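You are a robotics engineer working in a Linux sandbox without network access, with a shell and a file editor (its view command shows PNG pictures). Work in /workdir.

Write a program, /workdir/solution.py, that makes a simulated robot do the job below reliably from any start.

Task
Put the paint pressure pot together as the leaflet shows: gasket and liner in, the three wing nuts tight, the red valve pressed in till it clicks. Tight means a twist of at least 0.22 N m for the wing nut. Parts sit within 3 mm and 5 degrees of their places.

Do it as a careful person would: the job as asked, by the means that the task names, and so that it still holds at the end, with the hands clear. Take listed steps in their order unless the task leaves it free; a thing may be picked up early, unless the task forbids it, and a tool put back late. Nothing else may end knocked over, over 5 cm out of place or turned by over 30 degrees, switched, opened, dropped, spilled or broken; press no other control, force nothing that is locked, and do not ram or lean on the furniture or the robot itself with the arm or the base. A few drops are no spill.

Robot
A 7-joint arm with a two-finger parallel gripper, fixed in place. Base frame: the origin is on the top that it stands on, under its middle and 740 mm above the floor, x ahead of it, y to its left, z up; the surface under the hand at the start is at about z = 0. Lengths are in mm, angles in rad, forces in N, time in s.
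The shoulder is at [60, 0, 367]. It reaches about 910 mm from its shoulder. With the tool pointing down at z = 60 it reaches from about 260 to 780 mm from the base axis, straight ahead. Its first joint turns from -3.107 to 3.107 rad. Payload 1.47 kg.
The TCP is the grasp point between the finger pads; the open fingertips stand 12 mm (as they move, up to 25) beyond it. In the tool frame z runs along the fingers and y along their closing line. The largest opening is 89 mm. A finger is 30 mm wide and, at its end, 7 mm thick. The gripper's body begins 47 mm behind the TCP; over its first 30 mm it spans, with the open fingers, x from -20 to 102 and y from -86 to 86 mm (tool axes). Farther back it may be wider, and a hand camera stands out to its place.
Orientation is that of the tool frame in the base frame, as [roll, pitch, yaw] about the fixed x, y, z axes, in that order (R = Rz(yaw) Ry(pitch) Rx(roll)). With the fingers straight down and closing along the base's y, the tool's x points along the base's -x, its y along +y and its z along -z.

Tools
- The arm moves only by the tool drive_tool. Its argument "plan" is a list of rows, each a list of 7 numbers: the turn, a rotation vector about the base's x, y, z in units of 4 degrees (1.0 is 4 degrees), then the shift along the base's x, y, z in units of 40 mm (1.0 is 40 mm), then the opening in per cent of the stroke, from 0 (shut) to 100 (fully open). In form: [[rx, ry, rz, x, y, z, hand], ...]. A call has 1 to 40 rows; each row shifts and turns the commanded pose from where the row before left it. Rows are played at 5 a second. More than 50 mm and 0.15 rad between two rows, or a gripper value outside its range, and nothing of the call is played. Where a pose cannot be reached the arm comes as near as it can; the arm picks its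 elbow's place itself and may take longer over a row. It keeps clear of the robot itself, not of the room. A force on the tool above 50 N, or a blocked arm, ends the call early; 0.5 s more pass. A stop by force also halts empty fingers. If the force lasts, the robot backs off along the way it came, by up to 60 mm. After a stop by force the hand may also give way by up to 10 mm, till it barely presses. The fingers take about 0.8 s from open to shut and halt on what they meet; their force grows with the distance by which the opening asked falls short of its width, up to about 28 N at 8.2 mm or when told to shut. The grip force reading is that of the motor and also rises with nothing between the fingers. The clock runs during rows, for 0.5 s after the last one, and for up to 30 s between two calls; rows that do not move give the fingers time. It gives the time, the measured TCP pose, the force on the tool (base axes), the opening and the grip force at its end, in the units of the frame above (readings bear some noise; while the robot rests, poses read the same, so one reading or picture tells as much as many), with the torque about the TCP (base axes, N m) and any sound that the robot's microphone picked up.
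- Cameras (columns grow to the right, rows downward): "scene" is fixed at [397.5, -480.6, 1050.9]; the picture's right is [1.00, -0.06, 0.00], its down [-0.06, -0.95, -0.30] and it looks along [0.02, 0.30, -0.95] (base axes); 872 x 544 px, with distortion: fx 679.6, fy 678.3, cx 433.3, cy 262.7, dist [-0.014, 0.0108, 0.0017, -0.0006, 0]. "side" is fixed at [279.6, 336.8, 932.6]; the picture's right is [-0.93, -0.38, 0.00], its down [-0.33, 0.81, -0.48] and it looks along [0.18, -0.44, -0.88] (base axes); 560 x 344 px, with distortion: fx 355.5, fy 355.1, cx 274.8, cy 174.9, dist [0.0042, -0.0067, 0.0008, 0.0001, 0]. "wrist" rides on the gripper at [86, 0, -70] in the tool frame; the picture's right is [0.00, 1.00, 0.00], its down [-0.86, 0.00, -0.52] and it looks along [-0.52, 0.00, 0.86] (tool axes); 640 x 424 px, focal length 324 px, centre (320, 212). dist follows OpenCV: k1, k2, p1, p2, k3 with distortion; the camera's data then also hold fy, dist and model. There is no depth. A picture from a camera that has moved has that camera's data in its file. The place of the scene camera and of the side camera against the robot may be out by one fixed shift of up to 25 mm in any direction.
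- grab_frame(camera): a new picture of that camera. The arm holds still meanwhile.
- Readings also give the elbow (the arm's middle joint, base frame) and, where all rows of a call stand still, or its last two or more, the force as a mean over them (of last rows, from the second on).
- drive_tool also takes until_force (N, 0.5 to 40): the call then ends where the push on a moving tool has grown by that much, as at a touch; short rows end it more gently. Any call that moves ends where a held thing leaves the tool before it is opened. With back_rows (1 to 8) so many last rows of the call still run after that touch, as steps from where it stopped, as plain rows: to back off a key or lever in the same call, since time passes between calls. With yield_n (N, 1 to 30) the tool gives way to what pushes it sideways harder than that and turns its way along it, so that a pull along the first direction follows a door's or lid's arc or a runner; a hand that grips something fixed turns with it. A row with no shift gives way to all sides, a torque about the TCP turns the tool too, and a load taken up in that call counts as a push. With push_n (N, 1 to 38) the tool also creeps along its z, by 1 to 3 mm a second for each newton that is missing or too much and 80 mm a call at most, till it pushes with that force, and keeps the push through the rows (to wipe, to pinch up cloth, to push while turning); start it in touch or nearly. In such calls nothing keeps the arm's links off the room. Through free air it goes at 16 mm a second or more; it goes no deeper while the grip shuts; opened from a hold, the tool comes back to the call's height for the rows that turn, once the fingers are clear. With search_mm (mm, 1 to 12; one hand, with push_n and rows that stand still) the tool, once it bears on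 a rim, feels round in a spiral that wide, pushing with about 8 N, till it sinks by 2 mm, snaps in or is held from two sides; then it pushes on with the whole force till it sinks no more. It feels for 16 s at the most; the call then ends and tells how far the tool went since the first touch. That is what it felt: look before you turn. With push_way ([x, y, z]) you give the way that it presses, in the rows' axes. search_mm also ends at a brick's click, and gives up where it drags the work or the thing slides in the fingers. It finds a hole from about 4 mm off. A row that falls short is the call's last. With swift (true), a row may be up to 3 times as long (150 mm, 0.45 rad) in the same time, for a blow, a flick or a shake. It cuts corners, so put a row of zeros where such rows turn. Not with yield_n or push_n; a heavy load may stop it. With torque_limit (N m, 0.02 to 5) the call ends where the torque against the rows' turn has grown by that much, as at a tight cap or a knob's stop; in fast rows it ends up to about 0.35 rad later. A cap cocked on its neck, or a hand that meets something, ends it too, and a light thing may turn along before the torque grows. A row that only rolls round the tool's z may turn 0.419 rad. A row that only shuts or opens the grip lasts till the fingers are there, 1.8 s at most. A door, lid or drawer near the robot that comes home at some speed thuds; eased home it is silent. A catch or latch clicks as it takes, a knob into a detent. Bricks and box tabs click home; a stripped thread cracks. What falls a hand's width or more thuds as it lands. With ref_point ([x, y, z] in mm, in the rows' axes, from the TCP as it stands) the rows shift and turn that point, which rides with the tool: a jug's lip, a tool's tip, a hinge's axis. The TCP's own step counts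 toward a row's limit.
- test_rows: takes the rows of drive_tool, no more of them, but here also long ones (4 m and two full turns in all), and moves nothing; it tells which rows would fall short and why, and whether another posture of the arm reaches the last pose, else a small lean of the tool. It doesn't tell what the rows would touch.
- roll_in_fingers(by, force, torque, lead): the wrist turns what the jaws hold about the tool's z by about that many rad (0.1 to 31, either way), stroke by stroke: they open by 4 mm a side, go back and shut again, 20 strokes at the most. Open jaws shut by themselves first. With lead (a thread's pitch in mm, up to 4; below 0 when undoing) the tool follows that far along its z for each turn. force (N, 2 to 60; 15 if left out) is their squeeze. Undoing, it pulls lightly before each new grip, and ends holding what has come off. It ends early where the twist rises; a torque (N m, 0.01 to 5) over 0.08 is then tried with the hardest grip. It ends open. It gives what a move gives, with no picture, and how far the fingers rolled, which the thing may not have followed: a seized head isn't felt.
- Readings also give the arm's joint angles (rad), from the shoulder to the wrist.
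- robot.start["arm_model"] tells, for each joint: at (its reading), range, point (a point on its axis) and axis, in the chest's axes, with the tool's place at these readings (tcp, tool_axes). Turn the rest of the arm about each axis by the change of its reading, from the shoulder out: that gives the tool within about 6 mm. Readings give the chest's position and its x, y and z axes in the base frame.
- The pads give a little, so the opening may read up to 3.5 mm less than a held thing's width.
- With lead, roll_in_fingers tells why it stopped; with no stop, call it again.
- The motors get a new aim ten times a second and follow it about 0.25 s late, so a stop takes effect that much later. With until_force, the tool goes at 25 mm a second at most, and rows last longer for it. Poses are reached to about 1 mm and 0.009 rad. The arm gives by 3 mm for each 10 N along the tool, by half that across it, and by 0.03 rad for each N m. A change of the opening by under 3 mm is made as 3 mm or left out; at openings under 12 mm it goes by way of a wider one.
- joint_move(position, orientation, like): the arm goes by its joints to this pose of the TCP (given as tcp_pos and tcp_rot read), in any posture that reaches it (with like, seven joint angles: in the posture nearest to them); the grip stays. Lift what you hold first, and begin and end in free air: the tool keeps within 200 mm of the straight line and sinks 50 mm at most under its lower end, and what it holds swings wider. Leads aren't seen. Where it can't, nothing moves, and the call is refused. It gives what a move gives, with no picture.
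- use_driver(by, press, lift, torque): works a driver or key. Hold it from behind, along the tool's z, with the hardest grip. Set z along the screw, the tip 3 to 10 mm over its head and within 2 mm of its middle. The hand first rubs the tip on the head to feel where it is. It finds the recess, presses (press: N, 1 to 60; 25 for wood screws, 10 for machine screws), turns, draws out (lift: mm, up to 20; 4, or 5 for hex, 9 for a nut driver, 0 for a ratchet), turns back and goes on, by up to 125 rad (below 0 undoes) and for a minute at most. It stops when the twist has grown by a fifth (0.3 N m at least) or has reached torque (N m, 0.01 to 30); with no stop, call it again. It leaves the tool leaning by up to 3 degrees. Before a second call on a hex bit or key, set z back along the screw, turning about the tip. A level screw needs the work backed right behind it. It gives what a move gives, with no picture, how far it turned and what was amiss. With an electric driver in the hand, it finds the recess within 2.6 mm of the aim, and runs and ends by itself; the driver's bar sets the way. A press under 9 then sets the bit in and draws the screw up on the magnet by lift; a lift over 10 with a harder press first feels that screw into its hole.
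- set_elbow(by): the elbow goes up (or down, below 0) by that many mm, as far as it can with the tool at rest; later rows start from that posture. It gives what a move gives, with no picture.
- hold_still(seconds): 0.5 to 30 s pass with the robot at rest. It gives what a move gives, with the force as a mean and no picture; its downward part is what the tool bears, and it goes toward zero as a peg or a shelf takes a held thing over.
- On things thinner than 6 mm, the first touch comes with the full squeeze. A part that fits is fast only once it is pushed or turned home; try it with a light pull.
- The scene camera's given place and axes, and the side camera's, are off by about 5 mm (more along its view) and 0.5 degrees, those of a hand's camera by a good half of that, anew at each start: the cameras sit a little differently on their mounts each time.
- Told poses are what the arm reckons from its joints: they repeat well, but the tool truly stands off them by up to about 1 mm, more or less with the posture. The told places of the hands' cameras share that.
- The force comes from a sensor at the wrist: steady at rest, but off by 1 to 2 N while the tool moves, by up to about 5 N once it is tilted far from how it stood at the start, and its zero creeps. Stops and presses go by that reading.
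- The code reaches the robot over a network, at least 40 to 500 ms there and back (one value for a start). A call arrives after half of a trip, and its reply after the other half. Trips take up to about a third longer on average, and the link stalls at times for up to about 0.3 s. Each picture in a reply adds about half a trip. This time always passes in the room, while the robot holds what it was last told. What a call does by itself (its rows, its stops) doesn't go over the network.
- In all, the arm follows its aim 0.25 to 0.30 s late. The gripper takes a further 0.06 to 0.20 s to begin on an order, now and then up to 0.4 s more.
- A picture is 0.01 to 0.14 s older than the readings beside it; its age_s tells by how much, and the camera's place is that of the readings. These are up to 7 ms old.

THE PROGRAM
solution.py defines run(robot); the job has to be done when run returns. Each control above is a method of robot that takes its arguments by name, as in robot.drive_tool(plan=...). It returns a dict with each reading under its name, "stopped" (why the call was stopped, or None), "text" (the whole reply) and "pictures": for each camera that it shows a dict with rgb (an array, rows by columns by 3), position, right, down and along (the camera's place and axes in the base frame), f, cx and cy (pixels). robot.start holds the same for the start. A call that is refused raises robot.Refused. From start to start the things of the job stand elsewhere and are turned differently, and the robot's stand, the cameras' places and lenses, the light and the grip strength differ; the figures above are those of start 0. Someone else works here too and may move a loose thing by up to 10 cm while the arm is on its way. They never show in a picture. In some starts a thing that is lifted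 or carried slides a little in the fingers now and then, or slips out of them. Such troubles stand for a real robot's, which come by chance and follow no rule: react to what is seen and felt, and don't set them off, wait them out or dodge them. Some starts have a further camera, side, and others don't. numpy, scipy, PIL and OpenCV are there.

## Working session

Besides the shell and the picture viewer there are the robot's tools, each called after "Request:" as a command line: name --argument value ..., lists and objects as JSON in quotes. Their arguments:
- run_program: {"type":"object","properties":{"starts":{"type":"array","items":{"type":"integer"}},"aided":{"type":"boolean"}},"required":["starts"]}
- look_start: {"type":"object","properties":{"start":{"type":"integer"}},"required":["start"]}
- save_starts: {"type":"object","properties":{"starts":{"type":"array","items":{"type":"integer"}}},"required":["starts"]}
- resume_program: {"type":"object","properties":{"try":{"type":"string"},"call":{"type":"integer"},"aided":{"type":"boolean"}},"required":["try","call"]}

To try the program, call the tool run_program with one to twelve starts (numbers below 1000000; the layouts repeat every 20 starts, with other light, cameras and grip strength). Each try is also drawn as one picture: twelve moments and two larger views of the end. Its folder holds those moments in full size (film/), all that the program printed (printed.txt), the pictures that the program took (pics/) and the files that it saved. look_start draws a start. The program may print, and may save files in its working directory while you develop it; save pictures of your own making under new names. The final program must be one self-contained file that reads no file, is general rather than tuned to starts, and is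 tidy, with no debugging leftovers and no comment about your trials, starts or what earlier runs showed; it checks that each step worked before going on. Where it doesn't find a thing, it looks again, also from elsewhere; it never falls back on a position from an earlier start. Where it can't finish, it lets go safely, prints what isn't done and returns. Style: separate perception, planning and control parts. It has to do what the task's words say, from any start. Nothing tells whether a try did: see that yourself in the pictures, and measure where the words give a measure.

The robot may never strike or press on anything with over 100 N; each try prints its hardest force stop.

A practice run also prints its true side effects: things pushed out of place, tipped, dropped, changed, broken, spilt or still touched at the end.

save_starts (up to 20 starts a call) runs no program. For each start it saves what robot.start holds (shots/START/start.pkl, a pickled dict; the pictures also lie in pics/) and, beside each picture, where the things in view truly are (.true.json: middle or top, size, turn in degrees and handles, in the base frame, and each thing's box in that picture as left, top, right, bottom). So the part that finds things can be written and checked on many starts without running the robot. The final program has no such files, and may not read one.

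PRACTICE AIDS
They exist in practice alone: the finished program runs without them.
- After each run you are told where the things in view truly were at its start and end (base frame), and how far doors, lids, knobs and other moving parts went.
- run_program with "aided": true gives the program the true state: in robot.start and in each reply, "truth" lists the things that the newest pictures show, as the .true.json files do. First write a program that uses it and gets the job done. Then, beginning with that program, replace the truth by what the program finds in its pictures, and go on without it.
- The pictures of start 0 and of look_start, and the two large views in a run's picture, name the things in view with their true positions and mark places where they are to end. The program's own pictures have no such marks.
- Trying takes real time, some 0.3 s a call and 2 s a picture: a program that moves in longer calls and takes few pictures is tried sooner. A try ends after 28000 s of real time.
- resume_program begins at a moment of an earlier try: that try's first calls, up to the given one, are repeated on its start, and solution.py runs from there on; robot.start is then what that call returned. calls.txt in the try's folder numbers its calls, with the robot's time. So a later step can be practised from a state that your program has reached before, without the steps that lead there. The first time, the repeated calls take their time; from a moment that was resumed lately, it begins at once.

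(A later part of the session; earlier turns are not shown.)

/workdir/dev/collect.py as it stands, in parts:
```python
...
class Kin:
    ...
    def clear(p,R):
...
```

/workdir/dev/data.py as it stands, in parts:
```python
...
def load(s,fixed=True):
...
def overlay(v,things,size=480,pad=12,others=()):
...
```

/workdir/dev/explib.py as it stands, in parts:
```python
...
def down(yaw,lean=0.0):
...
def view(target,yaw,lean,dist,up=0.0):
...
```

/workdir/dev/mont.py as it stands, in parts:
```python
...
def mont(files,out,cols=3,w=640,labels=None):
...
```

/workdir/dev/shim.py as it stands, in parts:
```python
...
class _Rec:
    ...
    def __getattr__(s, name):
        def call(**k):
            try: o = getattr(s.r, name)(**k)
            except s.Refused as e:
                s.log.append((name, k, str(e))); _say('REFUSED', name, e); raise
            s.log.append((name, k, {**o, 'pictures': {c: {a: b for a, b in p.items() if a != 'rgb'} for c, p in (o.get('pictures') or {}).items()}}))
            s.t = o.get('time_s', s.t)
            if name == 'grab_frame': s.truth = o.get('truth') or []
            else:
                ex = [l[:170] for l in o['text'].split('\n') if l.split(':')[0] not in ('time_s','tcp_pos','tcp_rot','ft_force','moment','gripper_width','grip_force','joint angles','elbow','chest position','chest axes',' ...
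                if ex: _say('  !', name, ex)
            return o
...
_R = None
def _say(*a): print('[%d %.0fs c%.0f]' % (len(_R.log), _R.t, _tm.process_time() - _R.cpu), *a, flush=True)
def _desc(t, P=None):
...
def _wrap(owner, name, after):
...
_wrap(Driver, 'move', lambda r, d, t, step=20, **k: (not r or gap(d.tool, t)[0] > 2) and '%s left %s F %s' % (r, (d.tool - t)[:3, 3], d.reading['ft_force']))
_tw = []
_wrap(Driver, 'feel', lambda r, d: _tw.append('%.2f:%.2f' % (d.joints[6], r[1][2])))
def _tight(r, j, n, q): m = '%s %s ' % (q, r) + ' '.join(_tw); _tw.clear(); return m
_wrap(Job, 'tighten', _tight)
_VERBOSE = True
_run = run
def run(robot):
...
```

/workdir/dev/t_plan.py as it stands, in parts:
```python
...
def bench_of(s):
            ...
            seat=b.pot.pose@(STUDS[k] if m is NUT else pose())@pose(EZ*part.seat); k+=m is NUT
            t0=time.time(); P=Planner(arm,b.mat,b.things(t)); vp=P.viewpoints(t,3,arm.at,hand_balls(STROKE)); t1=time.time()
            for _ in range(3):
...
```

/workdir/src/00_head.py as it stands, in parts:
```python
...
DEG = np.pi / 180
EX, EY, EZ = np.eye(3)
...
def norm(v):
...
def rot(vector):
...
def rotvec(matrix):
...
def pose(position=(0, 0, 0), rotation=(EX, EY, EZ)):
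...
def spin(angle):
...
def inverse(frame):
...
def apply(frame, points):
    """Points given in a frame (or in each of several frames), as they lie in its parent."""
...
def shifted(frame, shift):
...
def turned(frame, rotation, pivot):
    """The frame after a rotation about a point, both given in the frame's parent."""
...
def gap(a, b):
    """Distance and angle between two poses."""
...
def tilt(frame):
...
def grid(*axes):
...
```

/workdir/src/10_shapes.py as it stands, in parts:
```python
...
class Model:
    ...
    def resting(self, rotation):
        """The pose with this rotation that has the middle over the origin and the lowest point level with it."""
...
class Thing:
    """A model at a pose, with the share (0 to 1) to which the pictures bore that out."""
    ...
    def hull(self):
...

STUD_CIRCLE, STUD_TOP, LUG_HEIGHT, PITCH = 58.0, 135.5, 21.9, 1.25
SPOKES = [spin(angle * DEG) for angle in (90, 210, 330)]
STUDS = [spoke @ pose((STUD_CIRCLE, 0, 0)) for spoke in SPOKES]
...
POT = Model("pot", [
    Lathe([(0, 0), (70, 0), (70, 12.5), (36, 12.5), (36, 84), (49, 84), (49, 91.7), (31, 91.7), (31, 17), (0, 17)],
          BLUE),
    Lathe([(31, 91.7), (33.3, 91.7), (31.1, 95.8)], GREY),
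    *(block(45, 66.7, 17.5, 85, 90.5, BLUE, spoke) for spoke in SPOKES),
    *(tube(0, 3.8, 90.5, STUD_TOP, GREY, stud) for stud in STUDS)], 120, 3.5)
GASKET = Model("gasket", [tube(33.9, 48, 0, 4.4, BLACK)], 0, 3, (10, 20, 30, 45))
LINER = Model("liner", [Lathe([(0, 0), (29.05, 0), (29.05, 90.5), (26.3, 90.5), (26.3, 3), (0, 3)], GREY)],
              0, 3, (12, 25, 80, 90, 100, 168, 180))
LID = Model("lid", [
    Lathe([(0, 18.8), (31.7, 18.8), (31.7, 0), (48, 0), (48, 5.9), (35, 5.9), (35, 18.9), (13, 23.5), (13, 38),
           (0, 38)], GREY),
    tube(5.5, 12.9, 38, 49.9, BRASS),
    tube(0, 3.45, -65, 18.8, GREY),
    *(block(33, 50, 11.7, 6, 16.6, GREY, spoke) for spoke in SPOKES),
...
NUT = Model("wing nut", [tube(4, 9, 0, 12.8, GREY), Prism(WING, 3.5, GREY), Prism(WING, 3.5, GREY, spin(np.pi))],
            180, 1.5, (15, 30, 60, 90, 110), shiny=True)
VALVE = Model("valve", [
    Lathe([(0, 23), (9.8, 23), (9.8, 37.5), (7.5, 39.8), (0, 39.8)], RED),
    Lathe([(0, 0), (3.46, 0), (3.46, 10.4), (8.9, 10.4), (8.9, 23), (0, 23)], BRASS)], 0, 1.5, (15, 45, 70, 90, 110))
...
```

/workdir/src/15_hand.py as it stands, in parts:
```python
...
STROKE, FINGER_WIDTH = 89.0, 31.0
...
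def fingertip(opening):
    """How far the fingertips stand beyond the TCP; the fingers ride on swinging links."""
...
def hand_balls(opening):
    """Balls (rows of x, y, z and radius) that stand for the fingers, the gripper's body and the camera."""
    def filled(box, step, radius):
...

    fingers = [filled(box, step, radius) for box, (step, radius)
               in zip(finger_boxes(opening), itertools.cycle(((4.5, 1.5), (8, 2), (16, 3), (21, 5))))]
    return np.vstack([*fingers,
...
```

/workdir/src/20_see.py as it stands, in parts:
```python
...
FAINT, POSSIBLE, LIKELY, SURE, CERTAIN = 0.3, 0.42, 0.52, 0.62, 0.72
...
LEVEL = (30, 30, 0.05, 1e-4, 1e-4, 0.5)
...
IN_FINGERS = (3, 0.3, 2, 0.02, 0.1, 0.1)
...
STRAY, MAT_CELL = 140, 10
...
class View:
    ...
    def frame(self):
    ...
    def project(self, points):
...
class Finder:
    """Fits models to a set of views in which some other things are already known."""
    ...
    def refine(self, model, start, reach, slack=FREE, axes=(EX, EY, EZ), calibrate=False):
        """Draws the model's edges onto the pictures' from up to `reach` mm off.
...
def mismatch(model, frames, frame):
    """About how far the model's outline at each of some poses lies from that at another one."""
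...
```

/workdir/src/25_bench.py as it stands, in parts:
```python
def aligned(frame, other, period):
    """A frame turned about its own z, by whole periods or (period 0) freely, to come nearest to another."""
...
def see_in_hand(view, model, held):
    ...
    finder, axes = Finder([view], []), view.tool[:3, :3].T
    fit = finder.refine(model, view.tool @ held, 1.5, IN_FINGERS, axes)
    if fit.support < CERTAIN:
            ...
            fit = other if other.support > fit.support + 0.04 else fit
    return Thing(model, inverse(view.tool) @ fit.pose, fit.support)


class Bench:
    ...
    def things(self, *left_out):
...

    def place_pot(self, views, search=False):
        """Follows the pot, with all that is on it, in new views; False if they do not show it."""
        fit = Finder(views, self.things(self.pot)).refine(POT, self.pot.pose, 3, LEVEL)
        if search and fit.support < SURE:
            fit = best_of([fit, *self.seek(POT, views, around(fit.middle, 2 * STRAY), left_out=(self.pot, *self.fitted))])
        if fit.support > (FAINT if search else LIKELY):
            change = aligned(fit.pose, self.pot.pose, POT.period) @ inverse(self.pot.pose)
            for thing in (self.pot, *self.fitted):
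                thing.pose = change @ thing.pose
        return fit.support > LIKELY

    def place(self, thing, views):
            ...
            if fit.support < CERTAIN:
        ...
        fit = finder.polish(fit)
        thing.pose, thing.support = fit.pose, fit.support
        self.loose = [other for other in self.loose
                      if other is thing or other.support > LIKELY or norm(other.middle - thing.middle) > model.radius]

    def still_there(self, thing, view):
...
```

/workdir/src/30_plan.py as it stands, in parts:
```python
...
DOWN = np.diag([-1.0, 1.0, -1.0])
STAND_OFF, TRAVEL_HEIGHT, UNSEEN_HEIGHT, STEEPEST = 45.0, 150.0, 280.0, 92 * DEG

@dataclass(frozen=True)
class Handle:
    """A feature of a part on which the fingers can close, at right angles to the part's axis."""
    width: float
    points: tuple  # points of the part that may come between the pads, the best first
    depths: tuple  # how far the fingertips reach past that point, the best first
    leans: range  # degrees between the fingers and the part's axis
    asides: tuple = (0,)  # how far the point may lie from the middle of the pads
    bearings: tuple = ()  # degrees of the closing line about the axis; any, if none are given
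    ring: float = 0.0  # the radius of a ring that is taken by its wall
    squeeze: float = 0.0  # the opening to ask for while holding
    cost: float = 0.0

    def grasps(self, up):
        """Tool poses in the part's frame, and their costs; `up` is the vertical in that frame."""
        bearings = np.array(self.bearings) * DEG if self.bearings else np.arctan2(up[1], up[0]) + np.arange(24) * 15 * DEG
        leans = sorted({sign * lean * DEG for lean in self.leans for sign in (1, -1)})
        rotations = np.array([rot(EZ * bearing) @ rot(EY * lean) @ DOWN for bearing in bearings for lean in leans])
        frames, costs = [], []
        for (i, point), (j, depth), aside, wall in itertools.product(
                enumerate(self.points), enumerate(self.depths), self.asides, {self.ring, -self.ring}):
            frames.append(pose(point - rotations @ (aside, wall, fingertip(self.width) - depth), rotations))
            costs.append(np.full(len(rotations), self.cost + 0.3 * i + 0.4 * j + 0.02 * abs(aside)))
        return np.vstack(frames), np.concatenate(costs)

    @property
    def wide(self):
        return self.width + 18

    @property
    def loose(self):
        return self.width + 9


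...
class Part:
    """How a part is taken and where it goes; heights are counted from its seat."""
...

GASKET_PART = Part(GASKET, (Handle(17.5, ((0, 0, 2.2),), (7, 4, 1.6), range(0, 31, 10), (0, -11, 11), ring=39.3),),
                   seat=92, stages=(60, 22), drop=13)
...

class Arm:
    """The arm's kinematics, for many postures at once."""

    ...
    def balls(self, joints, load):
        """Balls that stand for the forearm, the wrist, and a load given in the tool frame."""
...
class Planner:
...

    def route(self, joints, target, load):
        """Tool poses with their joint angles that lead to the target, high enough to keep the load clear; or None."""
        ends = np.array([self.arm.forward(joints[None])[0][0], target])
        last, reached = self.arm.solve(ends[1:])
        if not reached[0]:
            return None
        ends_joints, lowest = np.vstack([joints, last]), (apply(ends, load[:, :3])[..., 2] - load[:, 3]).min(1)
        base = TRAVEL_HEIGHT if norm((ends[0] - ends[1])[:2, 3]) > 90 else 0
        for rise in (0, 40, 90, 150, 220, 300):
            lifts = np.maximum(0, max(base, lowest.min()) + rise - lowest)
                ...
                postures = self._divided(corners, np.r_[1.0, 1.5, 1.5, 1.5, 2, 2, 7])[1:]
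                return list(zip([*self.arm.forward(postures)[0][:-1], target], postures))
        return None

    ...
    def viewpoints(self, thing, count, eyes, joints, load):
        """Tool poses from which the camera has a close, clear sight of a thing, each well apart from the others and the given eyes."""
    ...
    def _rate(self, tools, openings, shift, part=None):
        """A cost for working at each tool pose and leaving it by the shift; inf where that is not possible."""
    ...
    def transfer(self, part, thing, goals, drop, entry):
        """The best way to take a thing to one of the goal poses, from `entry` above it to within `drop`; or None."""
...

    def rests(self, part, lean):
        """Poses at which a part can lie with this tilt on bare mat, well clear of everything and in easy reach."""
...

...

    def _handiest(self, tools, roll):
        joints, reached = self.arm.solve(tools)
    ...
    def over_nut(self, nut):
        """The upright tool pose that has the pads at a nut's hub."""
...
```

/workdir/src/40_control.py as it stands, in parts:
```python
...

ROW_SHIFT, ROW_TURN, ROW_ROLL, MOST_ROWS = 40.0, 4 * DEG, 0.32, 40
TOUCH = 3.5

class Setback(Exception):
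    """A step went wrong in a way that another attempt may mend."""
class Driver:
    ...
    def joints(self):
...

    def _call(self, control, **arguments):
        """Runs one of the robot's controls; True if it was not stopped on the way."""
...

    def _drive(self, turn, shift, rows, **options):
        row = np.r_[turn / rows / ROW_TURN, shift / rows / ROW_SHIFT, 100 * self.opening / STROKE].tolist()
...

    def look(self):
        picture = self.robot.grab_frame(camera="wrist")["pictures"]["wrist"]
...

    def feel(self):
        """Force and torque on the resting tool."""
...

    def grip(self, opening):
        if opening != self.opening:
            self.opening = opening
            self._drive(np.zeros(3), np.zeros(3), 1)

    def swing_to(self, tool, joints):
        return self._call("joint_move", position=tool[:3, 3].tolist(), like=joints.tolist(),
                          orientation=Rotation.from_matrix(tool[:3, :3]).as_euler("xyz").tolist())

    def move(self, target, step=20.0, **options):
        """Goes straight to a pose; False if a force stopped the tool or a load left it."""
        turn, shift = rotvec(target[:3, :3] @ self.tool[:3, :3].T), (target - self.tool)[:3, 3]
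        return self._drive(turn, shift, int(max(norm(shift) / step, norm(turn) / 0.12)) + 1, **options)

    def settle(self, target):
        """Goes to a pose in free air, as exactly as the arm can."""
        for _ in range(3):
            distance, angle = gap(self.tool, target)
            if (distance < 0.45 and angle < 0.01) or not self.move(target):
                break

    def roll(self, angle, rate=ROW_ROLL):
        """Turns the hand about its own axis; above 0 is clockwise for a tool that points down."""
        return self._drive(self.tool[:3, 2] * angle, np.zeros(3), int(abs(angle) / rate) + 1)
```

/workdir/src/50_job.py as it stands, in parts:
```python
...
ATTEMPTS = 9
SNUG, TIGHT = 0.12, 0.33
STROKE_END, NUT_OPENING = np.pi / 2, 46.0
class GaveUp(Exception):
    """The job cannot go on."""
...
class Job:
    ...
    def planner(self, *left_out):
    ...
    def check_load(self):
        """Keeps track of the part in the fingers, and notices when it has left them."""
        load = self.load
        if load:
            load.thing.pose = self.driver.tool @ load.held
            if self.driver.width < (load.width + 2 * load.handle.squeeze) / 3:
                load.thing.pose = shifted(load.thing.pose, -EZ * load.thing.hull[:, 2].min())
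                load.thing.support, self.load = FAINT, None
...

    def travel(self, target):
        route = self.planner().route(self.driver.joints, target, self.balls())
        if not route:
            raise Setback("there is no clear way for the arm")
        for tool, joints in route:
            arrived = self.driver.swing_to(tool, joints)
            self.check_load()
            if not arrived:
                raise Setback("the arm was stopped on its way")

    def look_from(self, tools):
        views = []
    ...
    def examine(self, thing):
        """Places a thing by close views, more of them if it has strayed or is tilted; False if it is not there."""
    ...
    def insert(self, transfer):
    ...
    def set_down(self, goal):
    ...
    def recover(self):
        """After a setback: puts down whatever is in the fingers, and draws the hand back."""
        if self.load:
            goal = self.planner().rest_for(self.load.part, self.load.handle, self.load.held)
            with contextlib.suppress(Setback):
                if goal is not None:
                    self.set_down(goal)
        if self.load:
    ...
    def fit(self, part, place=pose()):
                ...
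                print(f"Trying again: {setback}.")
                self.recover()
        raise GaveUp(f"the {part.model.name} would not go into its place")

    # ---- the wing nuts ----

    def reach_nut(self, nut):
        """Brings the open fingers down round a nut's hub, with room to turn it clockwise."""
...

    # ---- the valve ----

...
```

```bash
cd /workdir; cp -r src tmp/src_v1; cat > dev/ed.py <<'E'
def ed(f,*pairs):
    p='/workdir/src/'+f if '/' not in f else f; s=open(p).read()
    for a,b in zip(pairs[::2],pairs[1::2]):
        if isinstance(a,tuple):
            i=s.index(a[0]); j=s.index(a[1],i+1) if a[1] else len(s); s=s[:i]+b+s[j:]
        else:
            assert s.count(a)==1,(s.count(a),a); s=s.replace(a,b)
    open(p,'w').write(s)
E
cat > tmp/e.py <<'E'
exec(open('/workdir/dev/ed.py').read())
ed('15_hand.py',
'''    fingers = [filled(box, step, radius) for box, (step, radius)
''','''    fingers = [filled(box, step, radius) - (0, 0, 1.5, 0) for box, (step, radius)
''')
ed('10_shapes.py','(15, 30, 60, 90, 110), shiny','(15, 30, 50, 70, 90, 110, 129), shiny')
ed('25_bench.py',
('    fit = finder.refine(model, view.tool @ held, 1.5','    return Thing(model, inverse(view.tool)'),
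'''    expected = view.tool @ held
    fits = [finder.refine(model, expected, 1.5, IN_FINGERS, axes)]
    if fits[0].support < CERTAIN:
        pads = EZ * (fingertip(view.opening) - 10)
        starts = view.tool @ [turned(held, rot(EY * angle * DEG), pads) for angle in range(-30, 31, 5)]
        shifts = grid(np.arange(-10, 11), [0], np.arange(-6, 13, 3)) @ axes
        evidence = finder.evidence(model, starts, shifts, 1.5)
        for column in {len(starts) // 2, *np.argsort(-evidence.max(0))[:3]}:
            start = shifted(starts[column], shifts[evidence[:, column].argmax()])
            fits.append(finder.refine(model, start, 2.5, IN_FINGERS, axes))
    fit = max(fits, key=lambda fit: fit.support - 0.45 * mismatch(model, fit.pose, expected) / model.radius)
''',
'''    def place_pot(self, views, search=False):
        """Follows the pot, with all that is on it, in new views; False if they do not show it."""
        fit = Finder(views, self.things(self.pot)).refine(POT, self.pot.pose, 3, LEVEL)
''','''    def place_pot(self, views, search=False):
        """Follows the pot, with all that is on it, in new views; False if they do not show it."""
        pot = self.pot
        fit = Finder(views, self.things(pot)).refine(POT, pot.pose, 3, LEVEL)
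''',
'left_out=(self.pot, *self.fitted))])','left_out=(pot, *self.fitted))])',
('            change = aligned(fit.pose, self.pot.pose','        return fit.support > LIKELY'),
'''            before, pot.pose = pot.pose, aligned(fit.pose, pot.pose, POT.period)
            for thing in self.fitted:
                thing.pose = pot.pose @ inverse(before) @ thing.pose
''',
'''        thing.pose, thing.support = fit.pose, fit.support
        self.loose = [other for other in self.loose
                      if other is thing or other.support > LIKELY or norm(other.middle - thing.middle) > model.radius]
''','''        thing.pose, thing.support = self.grounded(fit), fit.support
        self.loose = [other for other in self.loose
                      if other is thing or other.support > LIKELY or norm(other.middle - thing.middle) > model.radius]

    def grounded(self, fit):
        """The pose of a fit, raised if it seems to be sunk into the mat or the top of a board."""
        low = fit.hull[fit.hull[:, 2].argmin()]
        boards = any(thing.distance(np.array([[*low[:2], BOARD_TOP / 2]]))[0] < -2 for thing in self.fixtures)
        sunk = BOARD_TOP * (boards and low[2] > BOARD_TOP / 2) - low[2]
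        return shifted(fit.pose, EZ * np.clip(sunk, 0, 3))
''')
ed('10_shapes.py','STUD_CIRCLE, STUD_TOP, LUG_HEIGHT, PITCH = 58.0, 135.5, 21.9, 1.25','STUD_CIRCLE, STUD_TOP, LUG_HEIGHT, PITCH, BOARD_TOP = 58.0, 135.5, 21.9, 1.25, 8.0')
ed('30_plan.py',
('@dataclass(frozen=True)\nclass Handle:','    @property\n    def wide'),
'''@dataclass(frozen=True)
class Handle:
    """A feature of a part on which the fingers can close."""
    width: float
    points: tuple  # points of the part that may come between the pads, the best first
    depths: tuple  # how far the fingertips reach past the places that they press, the best first
    leans: range  # degrees by which the fingers may lean about their closing line
    asides: tuple = (0,)  # how far the point may lie from the middle of the pads, either way
    bearings: tuple = ()  # degrees of the closing line about the axis; any, if none are given
    axis: tuple = (0, 0, 1)
    tips: tuple = (0, 0, 0)  # from the point to either of two tips, if it is those that the pads press
    ring: float = 0.0  # the radius of a ring that is taken by its wall
    squeeze: float = 0.0  # the opening to ask for while holding
    cost: float = 0.0

    def grasps(self, up):
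        """Tool poses in the part's frame, and their costs; `up` is the vertical in that frame."""
        bearings = np.array(self.bearings or np.arctan2(up[1], up[0]) / DEG + np.arange(0, 360, 15)) * DEG
        rotations = np.array([rot(np.multiply(self.axis, bearing)) @ rot(EY * lean * DEG) @ DOWN
                              for bearing in bearings for lean in either_way(self.leans)])
        across, _, along = np.abs(self.tips @ rotations).T
        frames, costs = [], []
        for (i, point), (j, depth), aside, wall in itertools.product(
                enumerate(self.points), enumerate(self.depths), either_way(self.asides), either_way([self.ring])):
            tools = backed(pose(point - rotations @ (aside, wall, 0), rotations), fingertip(self.width) - depth - along)
            on_pads = across + abs(aside) < FINGER_WIDTH / 2 - 2
            frames.append(tools[on_pads])
            costs.append(self.cost + 0.3 * i + 0.4 * j + 0.02 * abs(aside) + 0.06 * np.hypot(across, along)[on_pads])
        return np.vstack(frames), np.concatenate(costs)

''',
'''

@dataclass(frozen=True)
class Handle:''','''

def either_way(sizes):
    return sorted({sign * size for size in sizes for sign in (1, -1)})


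def lean_of(tools):
    return np.pi - tilt(tools)


def backed(tools, distance):
    return tools @ pose(np.multiply.outer(distance, -EZ))


@dataclass(frozen=True)
class Handle:''',
('GASKET_PART = Part(','class Arm:'),
'''GASKET_PART = Part(GASKET, seat=92, stages=(60, 22), drop=13, handles=(
    Handle(17.5, ((0, 0, 2.2),), (7, 4, 2, 1), range(0, 31, 10), (0, 11), ring=39.3),))
LINER_PART = Part(LINER, seat=18, stages=(135, 90), drop=16, rests=(0, 90), handles=(
    Handle(58, ((0, 0, 83), (0, 0, 50), (0, 0, 12)), (10, 5), range(0, 166, 15), squeeze=51),))
LID_PART = Part(LID, seat=97, stages=(120, 48), drop=2, keyed=LID.period, rests=(56.5,), handles=(
    Handle(26, ((0, 0, 41),), (14, 9, 5), range(0, 91, 10), (0, 6)),
    Handle(7, ((0, 0, -25), (0, 0, -40)), (12, 7), range(60, 151, 10), cost=1.5),
    Handle(21, tuple(apply(stud, (0, 0, 11)) for stud in STUDS), (9, 5), range(0, 181, 20), cost=2)))
NUT_PART = Part(NUT, seat=126.5, stages=(18,), drop=3, rests=(0, 25), handles=(
    Handle(18, ((0, 0, 7),), (4.5, 2, 0, -2), range(0, 61, 10), (0, 8), (0, 180, -15, 15, 165, 195)),
    Handle(3.5, ((0, 0, 18), (14, 0, 17), (-14, 0, 17)), (4, 2.5), range(0, 61, 10), (0, 8), (0, 180), cost=1.4),
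    Handle(36.6, ((0, 0, 15.5),), (7.5, 5.5, 4, 3, 2, 1.2), range(0, 131, 10), (0, 4, 6.5, 9, 11, 13),
           tuple(either_way(range(68, 113, 11))), tips=(18.2, 0, 0), cost=1),
    Handle(21.8, ((0, 0, 10.9),), (7.5, 4), range(0, 181, 15), (0, 9), (90, 270), axis=(1, 0, 0), cost=4)))
VALVE_PART = Part(VALVE, seat=137, stages=(20,), drop=3, rests=(88,), handles=(
    Handle(19.6, ((0, 0, 30), (0, 0, 17)), (9, 6, 3), range(0, 151, 10), (0, 8)),))


''',
('    def route(self','        ends = np.array'),
'''    def route(self, joints, target, load, least_rise):
        """Tool poses with their joint angles that lead to the target, high enough to keep the load clear."""
''',
'''        if not reached[0]:
            return None
''','''        if not reached[0]:
            return []
''',
'for rise in (0, 40, 90, 150, 220, 300):','for rise in least_rise + np.array([0, 40, 90, 150, 220, 300]):',
'''target], postures))
        return None''','''target], postures))
        return []''',
('    def rests(self','    def _handiest'),
'''    def _spots(self):
        """Three places on bare mat that are well clear of everything and in easy reach."""
        bare = cKDTree(self.mat).query_ball_point(self.mat, 85, return_length=True) * MAT_CELL ** 2 / (np.pi * 85 ** 2)
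        room = np.min([thing.distance(self.mat + 60 * EZ) for thing in self.things], 0)
        merit = 600 * bare + np.minimum(room, 170) - 0.4 * np.abs(norm((self.mat - self.arm.shoulder)[:, :2]) - 470)
        merit -= 0.1 * min(norm(self.mat - thing.middle) for thing in self.things if thing.model is POT)
        spots = []
        for _ in range(3):
            spots.append(self.mat[merit.argmax()])
            merit = merit - 100 * (norm(self.mat - spots[-1]) < 70)
        return spots

    def _rests(self, part, thing):
        """Sets of poses at which a part can be left on the mat: the most upright first, at last tilted as it is."""
        spots, rolls = self._spots(), np.arange(0, 2 * np.pi - 0.1, part.model.period or 15 * DEG)
        ways = [[rot(EX * lean * DEG) @ rot(EZ * roll) for roll in (rolls if lean else [0])] for lean in part.rests]
        for rotations in (*ways, [thing.pose[:3, :3]]):
            lying = [part.model.resting(rotation) for rotation in rotations]
            yield np.vstack([pose(spot) @ spin(turn * DEG) @ lying for spot in spots for turn in range(0, 360, 30)])

    def to_mat(self, part, thing):
        """A way to move a part to where it can be taken afresh; or None."""
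        transfers = (self.transfer(part, thing, goals, 1, STAND_OFF) for goals in self._rests(part, thing))
        return next(filter(None, transfers), None)

    def rest_for(self, part, thing, handle, held):
        """A pose on the mat at which a part that is held like this can be let go."""
        for goals in self._rests(part, thing):
            goals = goals[np.argsort(lean_of(goals @ inverse(held)), kind="stable")[:150]]
            tools = shifted(goals, 5 * EZ) @ inverse(held)
            costs = lean_of(tools) ** 2 + self._rate(tools, (handle.loose, handle.width), EZ * STAND_OFF)
            if costs.min() < np.inf:
                return goals[costs.argmin()]
        return pose(self._spots()[0]) @ part.model.resting(DOWN @ held[:3, :3])

''')
ed('40_control.py',
'ROW_SHIFT, ROW_TURN, ROW_ROLL, MOST_ROWS = 40.0, 4 * DEG, 0.32, 40\nTOUCH = 3.5','ROW_SHIFT, ROW_TURN, ROW_ROLL, MOST_ROWS = 40.0, 4 * DEG, 0.4, 40\nTOUCH, STILL = 3.5, np.zeros(3)',
('    def _drive(self','    def look(self'),
'''    def _rows(self, opening, turn=STILL, shift=STILL, count=1):
        return [np.r_[turn / count / ROW_TURN, shift / count / ROW_SHIFT, 100 * opening / STROKE].tolist()] * count

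    def _rolling(self, opening, angle, rate):
        """Rows that turn the hand about its own axis; above 0 is clockwise for a tool that points down."""
        return self._rows(opening, self.tool[:3, 2] * angle, count=int(abs(angle) / rate) + 1)

    def _drive(self, rows, **options):
        return all(self._call("drive_tool", plan=rows[first:first + MOST_ROWS], **options)
                   for first in range(0, len(rows), MOST_ROWS))

''',
('    def feel(self',None),
'''    def grip(self, opening):
        if opening != self.opening:
            self.opening = opening
            self._drive(self._rows(opening))

    def swing_to(self, tool, joints):
        """Goes to a pose by the joints; if the robot declines and the way is short, straight and by feel."""
        try:
            return self._call("joint_move", position=tool[:3, 3].tolist(), like=joints.tolist(),
                              orientation=Rotation.from_matrix(tool[:3, :3]).as_euler("xyz").tolist())
        except Setback:
            return norm((tool - self.tool)[:2, 3]) < 150 and self.move(tool, until_force=3 * TOUCH)

    def move(self, target, step=20.0, **options):
        """Goes straight to a pose; False if a force stopped the tool or a load left it."""
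        turn, shift = rotvec(target[:3, :3] @ self.tool[:3, :3].T), (target - self.tool)[:3, 3]
        count = int(max(norm(shift) / step, norm(turn) / 0.12)) + 1
        return self._drive(self._rows(self.opening, turn, shift, count), **options)

    def settle(self, target, tolerance=0.45):
        """Goes to a pose in free air, and corrects what the arm falls short by."""
        for _ in range(3):
            distance, angle = gap(self.tool, target)
            if max(distance, 45 * angle) < tolerance or not self.move(target):
                break

    def roll(self, angle, rate=ROW_ROLL, **options):
        return self._drive(self._rolling(self.opening, angle, rate), **options)

    def ratchet(self, forth, back, sink, torque):
        """Shuts, rolls forth, opens, sinks and rolls back; False, with the grip shut, if that torque stopped it."""
        rows = self._rows(0) + self._rolling(0, forth, ROW_ROLL) + self._rows(0) + self._rows(self.opening)
        rows += self._rows(self.opening, shift=-EZ * sink) + self._rolling(self.opening, -back, ROW_ROLL)
        free = self._drive(rows, torque_limit=torque)
        self.opening *= free
        return free
''',
'''    def _call(self''','''    @property
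    def twist(self):
        return self.reading["moment"][2]

    def _call(self''')
ed('50_job.py',
'SNUG, TIGHT = 0.12, 0.33','FIRM, TIGHT = 0.25, 0.31',
('    def travel(self','    def look_from'),
'''    def travel(self, target):
        driver = self.driver
        for rise in (0, 70, 140):
            all(driver.swing_to(*leg) for leg in self.planner().route(driver.joints, target, self.balls(), rise))
            self.check_load()
            distance, angle = gap(driver.tool, target)
            if distance < 6 and angle < 4 * DEG:
                return
        raise Setback("the arm finds no clear way")

''',
('''        if self.load:
            goal = self.planner().rest_for''','''        if self.load:
            self.driver.move(shifted'''),
'''        load = self.load
        if load:
            with contextlib.suppress(Setback):
                self.set_down(self.planner().rest_for(load.part, load.thing, load.handle, load.held))
''',
('    def reach_nut','    # ---- the valve'),
'''    def check_nut(self, nut):
        if not self.examine(nut):
            raise GaveUp("a wing nut is no longer to be seen on its stud")

    def reach_nut(self, nut):
        """Brings the open fingers down round a nut's hub, with room to turn it clockwise."""
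        tool = self.planner().over_nut(nut)
        self.driver.grip(NUT_OPENING)
        self.travel(backed(tool, STAND_OFF))
        self.driver.move(tool, until_force=TOUCH)
        self.driver.settle(tool, 0.9)
        return tool

    def leave_nut(self, nut):
        nut.pose = aligned(nut.pose, self.driver.tool @ pose(rotation=DOWN), 0)
        self.driver.grip(NUT_OPENING)
        self.driver.move(backed(self.driver.tool, STAND_OFF))

    def run_down(self, nut, lid):
        """Spins a nut down its stud until it is just clear of the lid's lug."""
        driver = self.driver
        for _ in range(5):
            slack = (inverse(lid.pose) @ nut.pose)[2, 3] - LUG_HEIGHT
            if slack < 1.6:
                return
            centre, angle, free = self.reach_nut(nut), 2 * np.pi * (slack - 0.6) / PITCH, True
            while free and angle > 0.5:
                driver.settle(aligned(centre, driver.tool, 0), 1.2)
                stroke = min(angle, STROKE_END - driver.joints[6])
                sink, angle = PITCH * stroke / (2 * np.pi), angle - stroke
                free = driver.ratchet(stroke, np.pi * (angle > 0.5), sink, TIGHT)
                centre, nut.pose = shifted(centre, -EZ * sink), shifted(nut.pose, -EZ * sink)
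            self.leave_nut(nut)
            self.check_nut(nut)
        raise GaveUp("a wing nut does not run down its stud")

    def tighten(self, nut):
        """Turns a nut slowly until it is firm, then in small steps until the resting hand feels that it is tight."""
        self.check_nut(nut)
        driver, centre = self.driver, self.reach_nut(nut)
        zero, steps = driver.twist, 0
        for _ in range(60):
            if driver.twist - zero > TIGHT:
                return self.leave_nut(nut)
            if driver.joints[6] > STROKE_END and not steps:
                driver.grip(NUT_OPENING)
                driver.roll(-np.pi)
                driver.settle(aligned(centre, driver.tool, 0), 1.2)
            driver.grip(0)
            if steps:
                steps -= 1
                driver.roll(0.05)
            elif not driver.roll(STROKE_END + 0.3 - driver.joints[6], 0.07, torque_limit=FIRM):
                steps = 10
        raise GaveUp("a wing nut does not get tight")

    def fit_nuts(self):
        """Runs all three nuts down, then goes round them twice, as each takes some load off the others."""
        lid, nuts = self.bench.fitted[-1], []
        for stud in STUDS:
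            nuts.append(self.fit(NUT_PART, stud))
            self.run_down(nuts[-1], lid)
        for nut in 2 * nuts:
            self.tighten(nut)

''',
'''        self.recover()
        with contextlib.suppress(Setback):
            self.travel(next''','''        with contextlib.suppress(Setback):
            self.recover()
            self.travel(next''')
ed('/workdir/dev/shim.py',
('_tw = []','_VERBOSE = True'),
'''_tw = []
_wrap(Driver, 'roll', lambda r, d, *a, **k: _tw.append('%.2f%s%.2f' % (d.joints[6], ':' if r else '!', d.twist)))
def _tight(r, j, n): m = ' '.join(_tw); _tw.clear(); return m
_wrap(Job, 'tighten', _tight)
_wrap(Job, 'reach_nut', lambda r, j, n: _tw.append('(%.2f:%.2f)' % (j.driver.joints[6], j.driver.twist)))
''',
"def _say(*a): print('[%d %.0fs c%.0f]' % (len(_R.log), _R.t, _tm.process_time() - _R.cpu)","_T0 = _tm.time()\ndef _say(*a): print('[%d %.0fs c%.0f w%.0f]' % (len(_R.log), _R.t, _tm.process_time() - _R.cpu, _tm.time() - _T0)",
"            try: o = getattr(s.r, name)(**k)\n","            w = _tm.time()\n            try: o = getattr(s.r, name)(**k)\n",
"{**o, 'pictures'","{**o, 'wall': _tm.time() - w, 'pictures'")
ed('/workdir/dev/t_plan.py','P.viewpoints(t,3,arm.at','P.viewpoints(t,2,[],arm.at')
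E
python3 tmp/e.py && sh dev/build.sh && cat dev/all.sh && (cd dev; timeout 500 python3 t_plan.py 36 31 20 29 22 2>&1 | cut -c1-150)
```

```text
1787 solution.py
python3 $1 12 20 21 22 23 24 25 26 27 28 > /workdir/tmp/o1 2>&1 &  python3 $1 29 30 31 33 34 35 36 37 38 39 > /workdir/tmp/o2 2>&1; wait
cat /workdir/tmp/o1 /workdir/tmp/o2 | awk '/^[0-9]/{s=$1;next}{print $1,$2,s,$0}' | sed 's/  */ /g' | sort -s -k1,1 | cut -d' ' -f3- | cut -c1-${2:-110}
36
   gasket vp [15. 15.] 0.3s 1.0s w18 cost 0.27 lean 10/10 tipz -4.7 j7 0.1/-0.1 j3 0.1/-0.0 lift [ 0.  0. 42.]
   liner vp [0. 0.] 0.3s 0.4s NONE
   liner MAT 1.7s w58 cost 1.31 lean 36/45 tipz 57.1 j7 0.2/0.1 j3 -0.0/0.0 lift [ 0.  0. 42.] [ 297.38 -350.81   29.  ]
   liner vp [0. 0.] 0.3s 2.4s w58 cost 1.78 lean 30/60 tipz 78.0 j7 0.0/-2.9 j3 0.0/0.0 lift [ 0.  0. 42.]
   lid vp [0. 0.] 0.3s 0.8s w26 cost 0.00 lean 0/0 tipz 27.0 j7 -0.5/0.5 j3 0.0/0.0 lift [ 0.  0. 96.]
   nut vp [15.  0.] 0.3s 2.8s NONE
   nut MAT 13.7s NONE None
   nut vp [0. 0.] 0.3s 0.9s w18 cost 0.19 lean 0/0 tipz 2.5 j7 1.0/0.3 j3 -0.0/0.0 lift [ 0.  0. 48.]
   nut vp [0. 0.] 0.3s 1.0s w18 cost 0.17 lean 0/0 tipz 2.5 j7 0.3/-0.2 j3 -0.0/0.0 lift [ 0.  0. 42.]
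   valve vp [0. 0.] 0.4s 1.1s w20 cost 0.01 lean 0/0 tipz 21.0 j7 0.1/-0.0 j3 -0.0/-0.0 lift [ 0.  0. 42.]
31
   gasket vp [0. 0.] 0.3s 0.8s w18 cost 0.23 lean 0/0 tipz -4.8 j7 -1.4/-0.7 j3 0.0/0.0 lift [ 0.  0. 42.]
   liner vp [0. 0.] 0.3s 1.0s w58 cost 0.03 lean 0/0 tipz 73.0 j7 0.1/-0.3 j3 0.0/0.0 lift [ 0.  0. 42.]
   lid vp [15.  0.] 0.3s 0.9s w26 cost 0.07 lean 10/10 tipz 27.2 j7 -0.4/0.6 j3 0.0/-0.0 lift [ 0.  0. 78.]
   nut vp [15. 15.] 0.3s 0.9s w18 cost 0.52 lean 20/20 tipz 5.5 j7 -0.9/0.2 j3 0.1/-0.0 lift [ 0.  0. 42.]
   nut vp [0. 0.] 0.3s 0.8s w18 cost 0.36 lean 3/10 tipz 4.0 j7 -1.2/-0.2 j3 0.0/-0.0 lift [ 0.  0. 42.]
   nut vp [15. 15.] 0.3s 1.2s w18 cost 0.57 lean 20/20 tipz 5.5 j7 1.5/0.1 j3 -0.1/-0.0 lift [ 0.  0. 42.]
   valve vp [0. 0.] 0.4s 1.2s w20 cost 0.01 lean 0/0 tipz 21.0 j7 0.0/-0.1 j3 -0.0/0.0 lift [ 0.  0. 42.]
20
   gasket vp [0. 0.] 0.3s 0.6s w18 cost 0.23 lean 0/0 tipz -4.8 j7 1.5/0.6 j3 -0.0/-0.0 lift [ 0.  0. 42.]
   liner vp [0. 0.] 0.3s 1.0s w58 cost 0.03 lean 0/0 tipz 73.0 j7 -0.1/0.2 j3 -0.0/-0.0 lift [ 0.  0. 42.]
   lid vp [0. 0.] 0.3s 0.9s w26 cost 0.00 lean 0/0 tipz 27.0 j7 0.2/-0.3 j3 -0.0/0.0 lift [ 0.  0. 84.]
   nut vp [15. 30.] 0.3s 6.5s w4 cost 2.79 lean 30/30 tipz 17.5 j7 0.3/1.9 j3 -0.0/-0.0 lift [ 0.  0. 48.]
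   nut vp [0. 0.] 0.3s 0.9s w18 cost 0.17 lean 0/0 tipz 2.5 j7 -0.6/-0.4 j3 0.0/0.0 lift [ 0.  0. 42.]
   nut vp [15. 15.] 0.3s 1.3s w18 cost 0.79 lean 20/20 tipz 5.1 j7 -1.2/-0.2 j3 0.1/0.0 lift [ 0.  0. 42.]
   valve vp [0. 0.] 0.4s 1.0s w20 cost 0.01 lean 0/0 tipz 21.0 j7 0.2/-0.0 j3 -0.0/0.0 lift [ 0.  0. 42.]
29
   gasket vp [0. 0.] 0.3s 0.9s w18 cost 0.22 lean 0/0 tipz -4.8 j7 -1.3/-0.7 j3 -0.0/0.0 lift [ 0.  0. 42.]
   liner vp [0. 0.] 0.3s 1.0s w58 cost 0.03 lean 0/0 tipz 73.0 j7 -0.0/-0.3 j3 0.0/0.0 lift [ 0.  0. 42.]
   lid vp [0. 0.] 0.3s 0.8s w26 cost 0.00 lean 0/0 tipz 27.0 j7 -0.3/0.5 j3 0.0/-0.0 lift [ 0.  0. 78.]
   nut vp [0. 0.] 0.3s 0.9s w18 cost 0.14 lean 0/0 tipz 2.5 j7 -0.6/0.1 j3 0.0/-0.0 lift [ 0.  0. 42.]
   nut vp [0. 0.] 0.3s 1.0s w18 cost 0.17 lean 0/0 tipz 2.5 j7 0.5/-0.3 j3 -0.0/0.0 lift [ 0.  0. 42.]
   nut vp [0. 0.] 0.3s 1.8s w37 cost 1.09 lean 0/0 tipz 8.0 j7 -0.9/0.3 j3 0.0/0.0 lift [ 0.  0. 42.]
   valve vp [0. 0.] 0.3s 1.0s w20 cost 0.02 lean 0/0 tipz 21.0 j7 -0.8/-0.0 j3 0.0/0.0 lift [ 0.  0. 42.]
22
   gasket vp [0. 0.] 0.4s 0.7s w18 cost 0.22 lean 0/0 tipz -4.8 j7 1.4/-0.1 j3 -0.0/0.0 lift [  0.   0. 108.]
   liner vp [0. 0.] 0.4s 1.0s w58 cost 0.03 lean 0/0 tipz 73.0 j7 -0.0/0.4 j3 0.0/-0.0 lift [ 0.  0. 42.]
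   lid vp [0. 0.] 0.3s 0.8s w26 cost 0.06 lean 10/10 tipz 27.2 j7 -0.2/0.2 j3 0.0/-0.0 lift [ 0.  0. 84.]
   nut vp [ 0. 15.] 0.4s 0.9s w18 cost 0.13 lean 0/0 tipz 2.5 j7 -0.5/-0.3 j3 0.0/0.0 lift [ 0.  0. 42.]
   nut vp [0. 0.] 0.3s 1.0s w18 cost 0.16 lean 0/0 tipz 2.5 j7 -1.2/0.2 j3 0.0/-0.0 lift [ 0.  0. 42.]
   nut vp [15. 15.] 0.3s 0.8s w18 cost 0.25 lean 10/10 tipz 2.6 j7 -0.9/-0.4 j3 0.0/0.0 lift [ 0.  0. 42.]
   valve vp [15.  0.] 0.4s 1.0s w20 cost 0.01 lean 0/0 tipz 21.0 j7 0.7/0.1 j3 -0.0/-0.0 lift [ 0.  0. 42.]
```

```bash
cd /workdir/dev; cat > ../tmp/a.py <<'E'
import sys; sys.path.insert(0,'/workdir/dev')
from t_plan import *
s=36; b=bench_of(s); arm=Arm(pickle.load(open(f'/workdir/shots/{s}/start.pkl','rb')))
t=[t for t in b.loose if t.model is NUT][0]
print(t.pose, t.hull[:,2].min(), tilt(t.pose)/DEG, norm((t.middle-arm.shoulder)[:2]))
for o in b.things(t): print(o.model.name,o.pose[:3,3],o.distance(t.hull).min())
vs,T=load(s); c=t.middle
cv=[v for v in vs[9:] if norm(v.project(c)[0]-v.centre)<70]
mont([overlay(v,[t],500,60) for v in cv[:3]],'/workdir/tmp/a.jpg',3,500)
E
python3 ../tmp/a.py
```

```text
[[   0.68    0.17    0.72  673.4 ]
 [   0.66    0.29   -0.69 -320.82]
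 [  -0.33    0.94    0.08    6.7 ]
 [   0.      0.      0.      1.  ]] -2.2723156251973577 85.23922726026136 702.7456661290938
robot's foot [0. 0. 0.] 562.7621624669717
lid board [ 571. -263.    0.] 10.460410118103027
leaflet [599. 158.   0.] 234.21021579391035
gasket board [264.  115.    0.3] 504.2965932236004
pot [ 390. -129.    0.] 240.7026453613385
gasket [236.   79.   17.4] 542.4031632516727
liner [316.14 247.65  93.92] 618.0745144368371
lid [ 595.62 -216.99   78.  ] 85.82005215543403
valve [561. -83.   0.] 246.04227584556526
wing nut [ 543.  -326.     8.4] 113.12939670227419
wing nut [ 572.  -367.     8.4] 90.84135732965522
```

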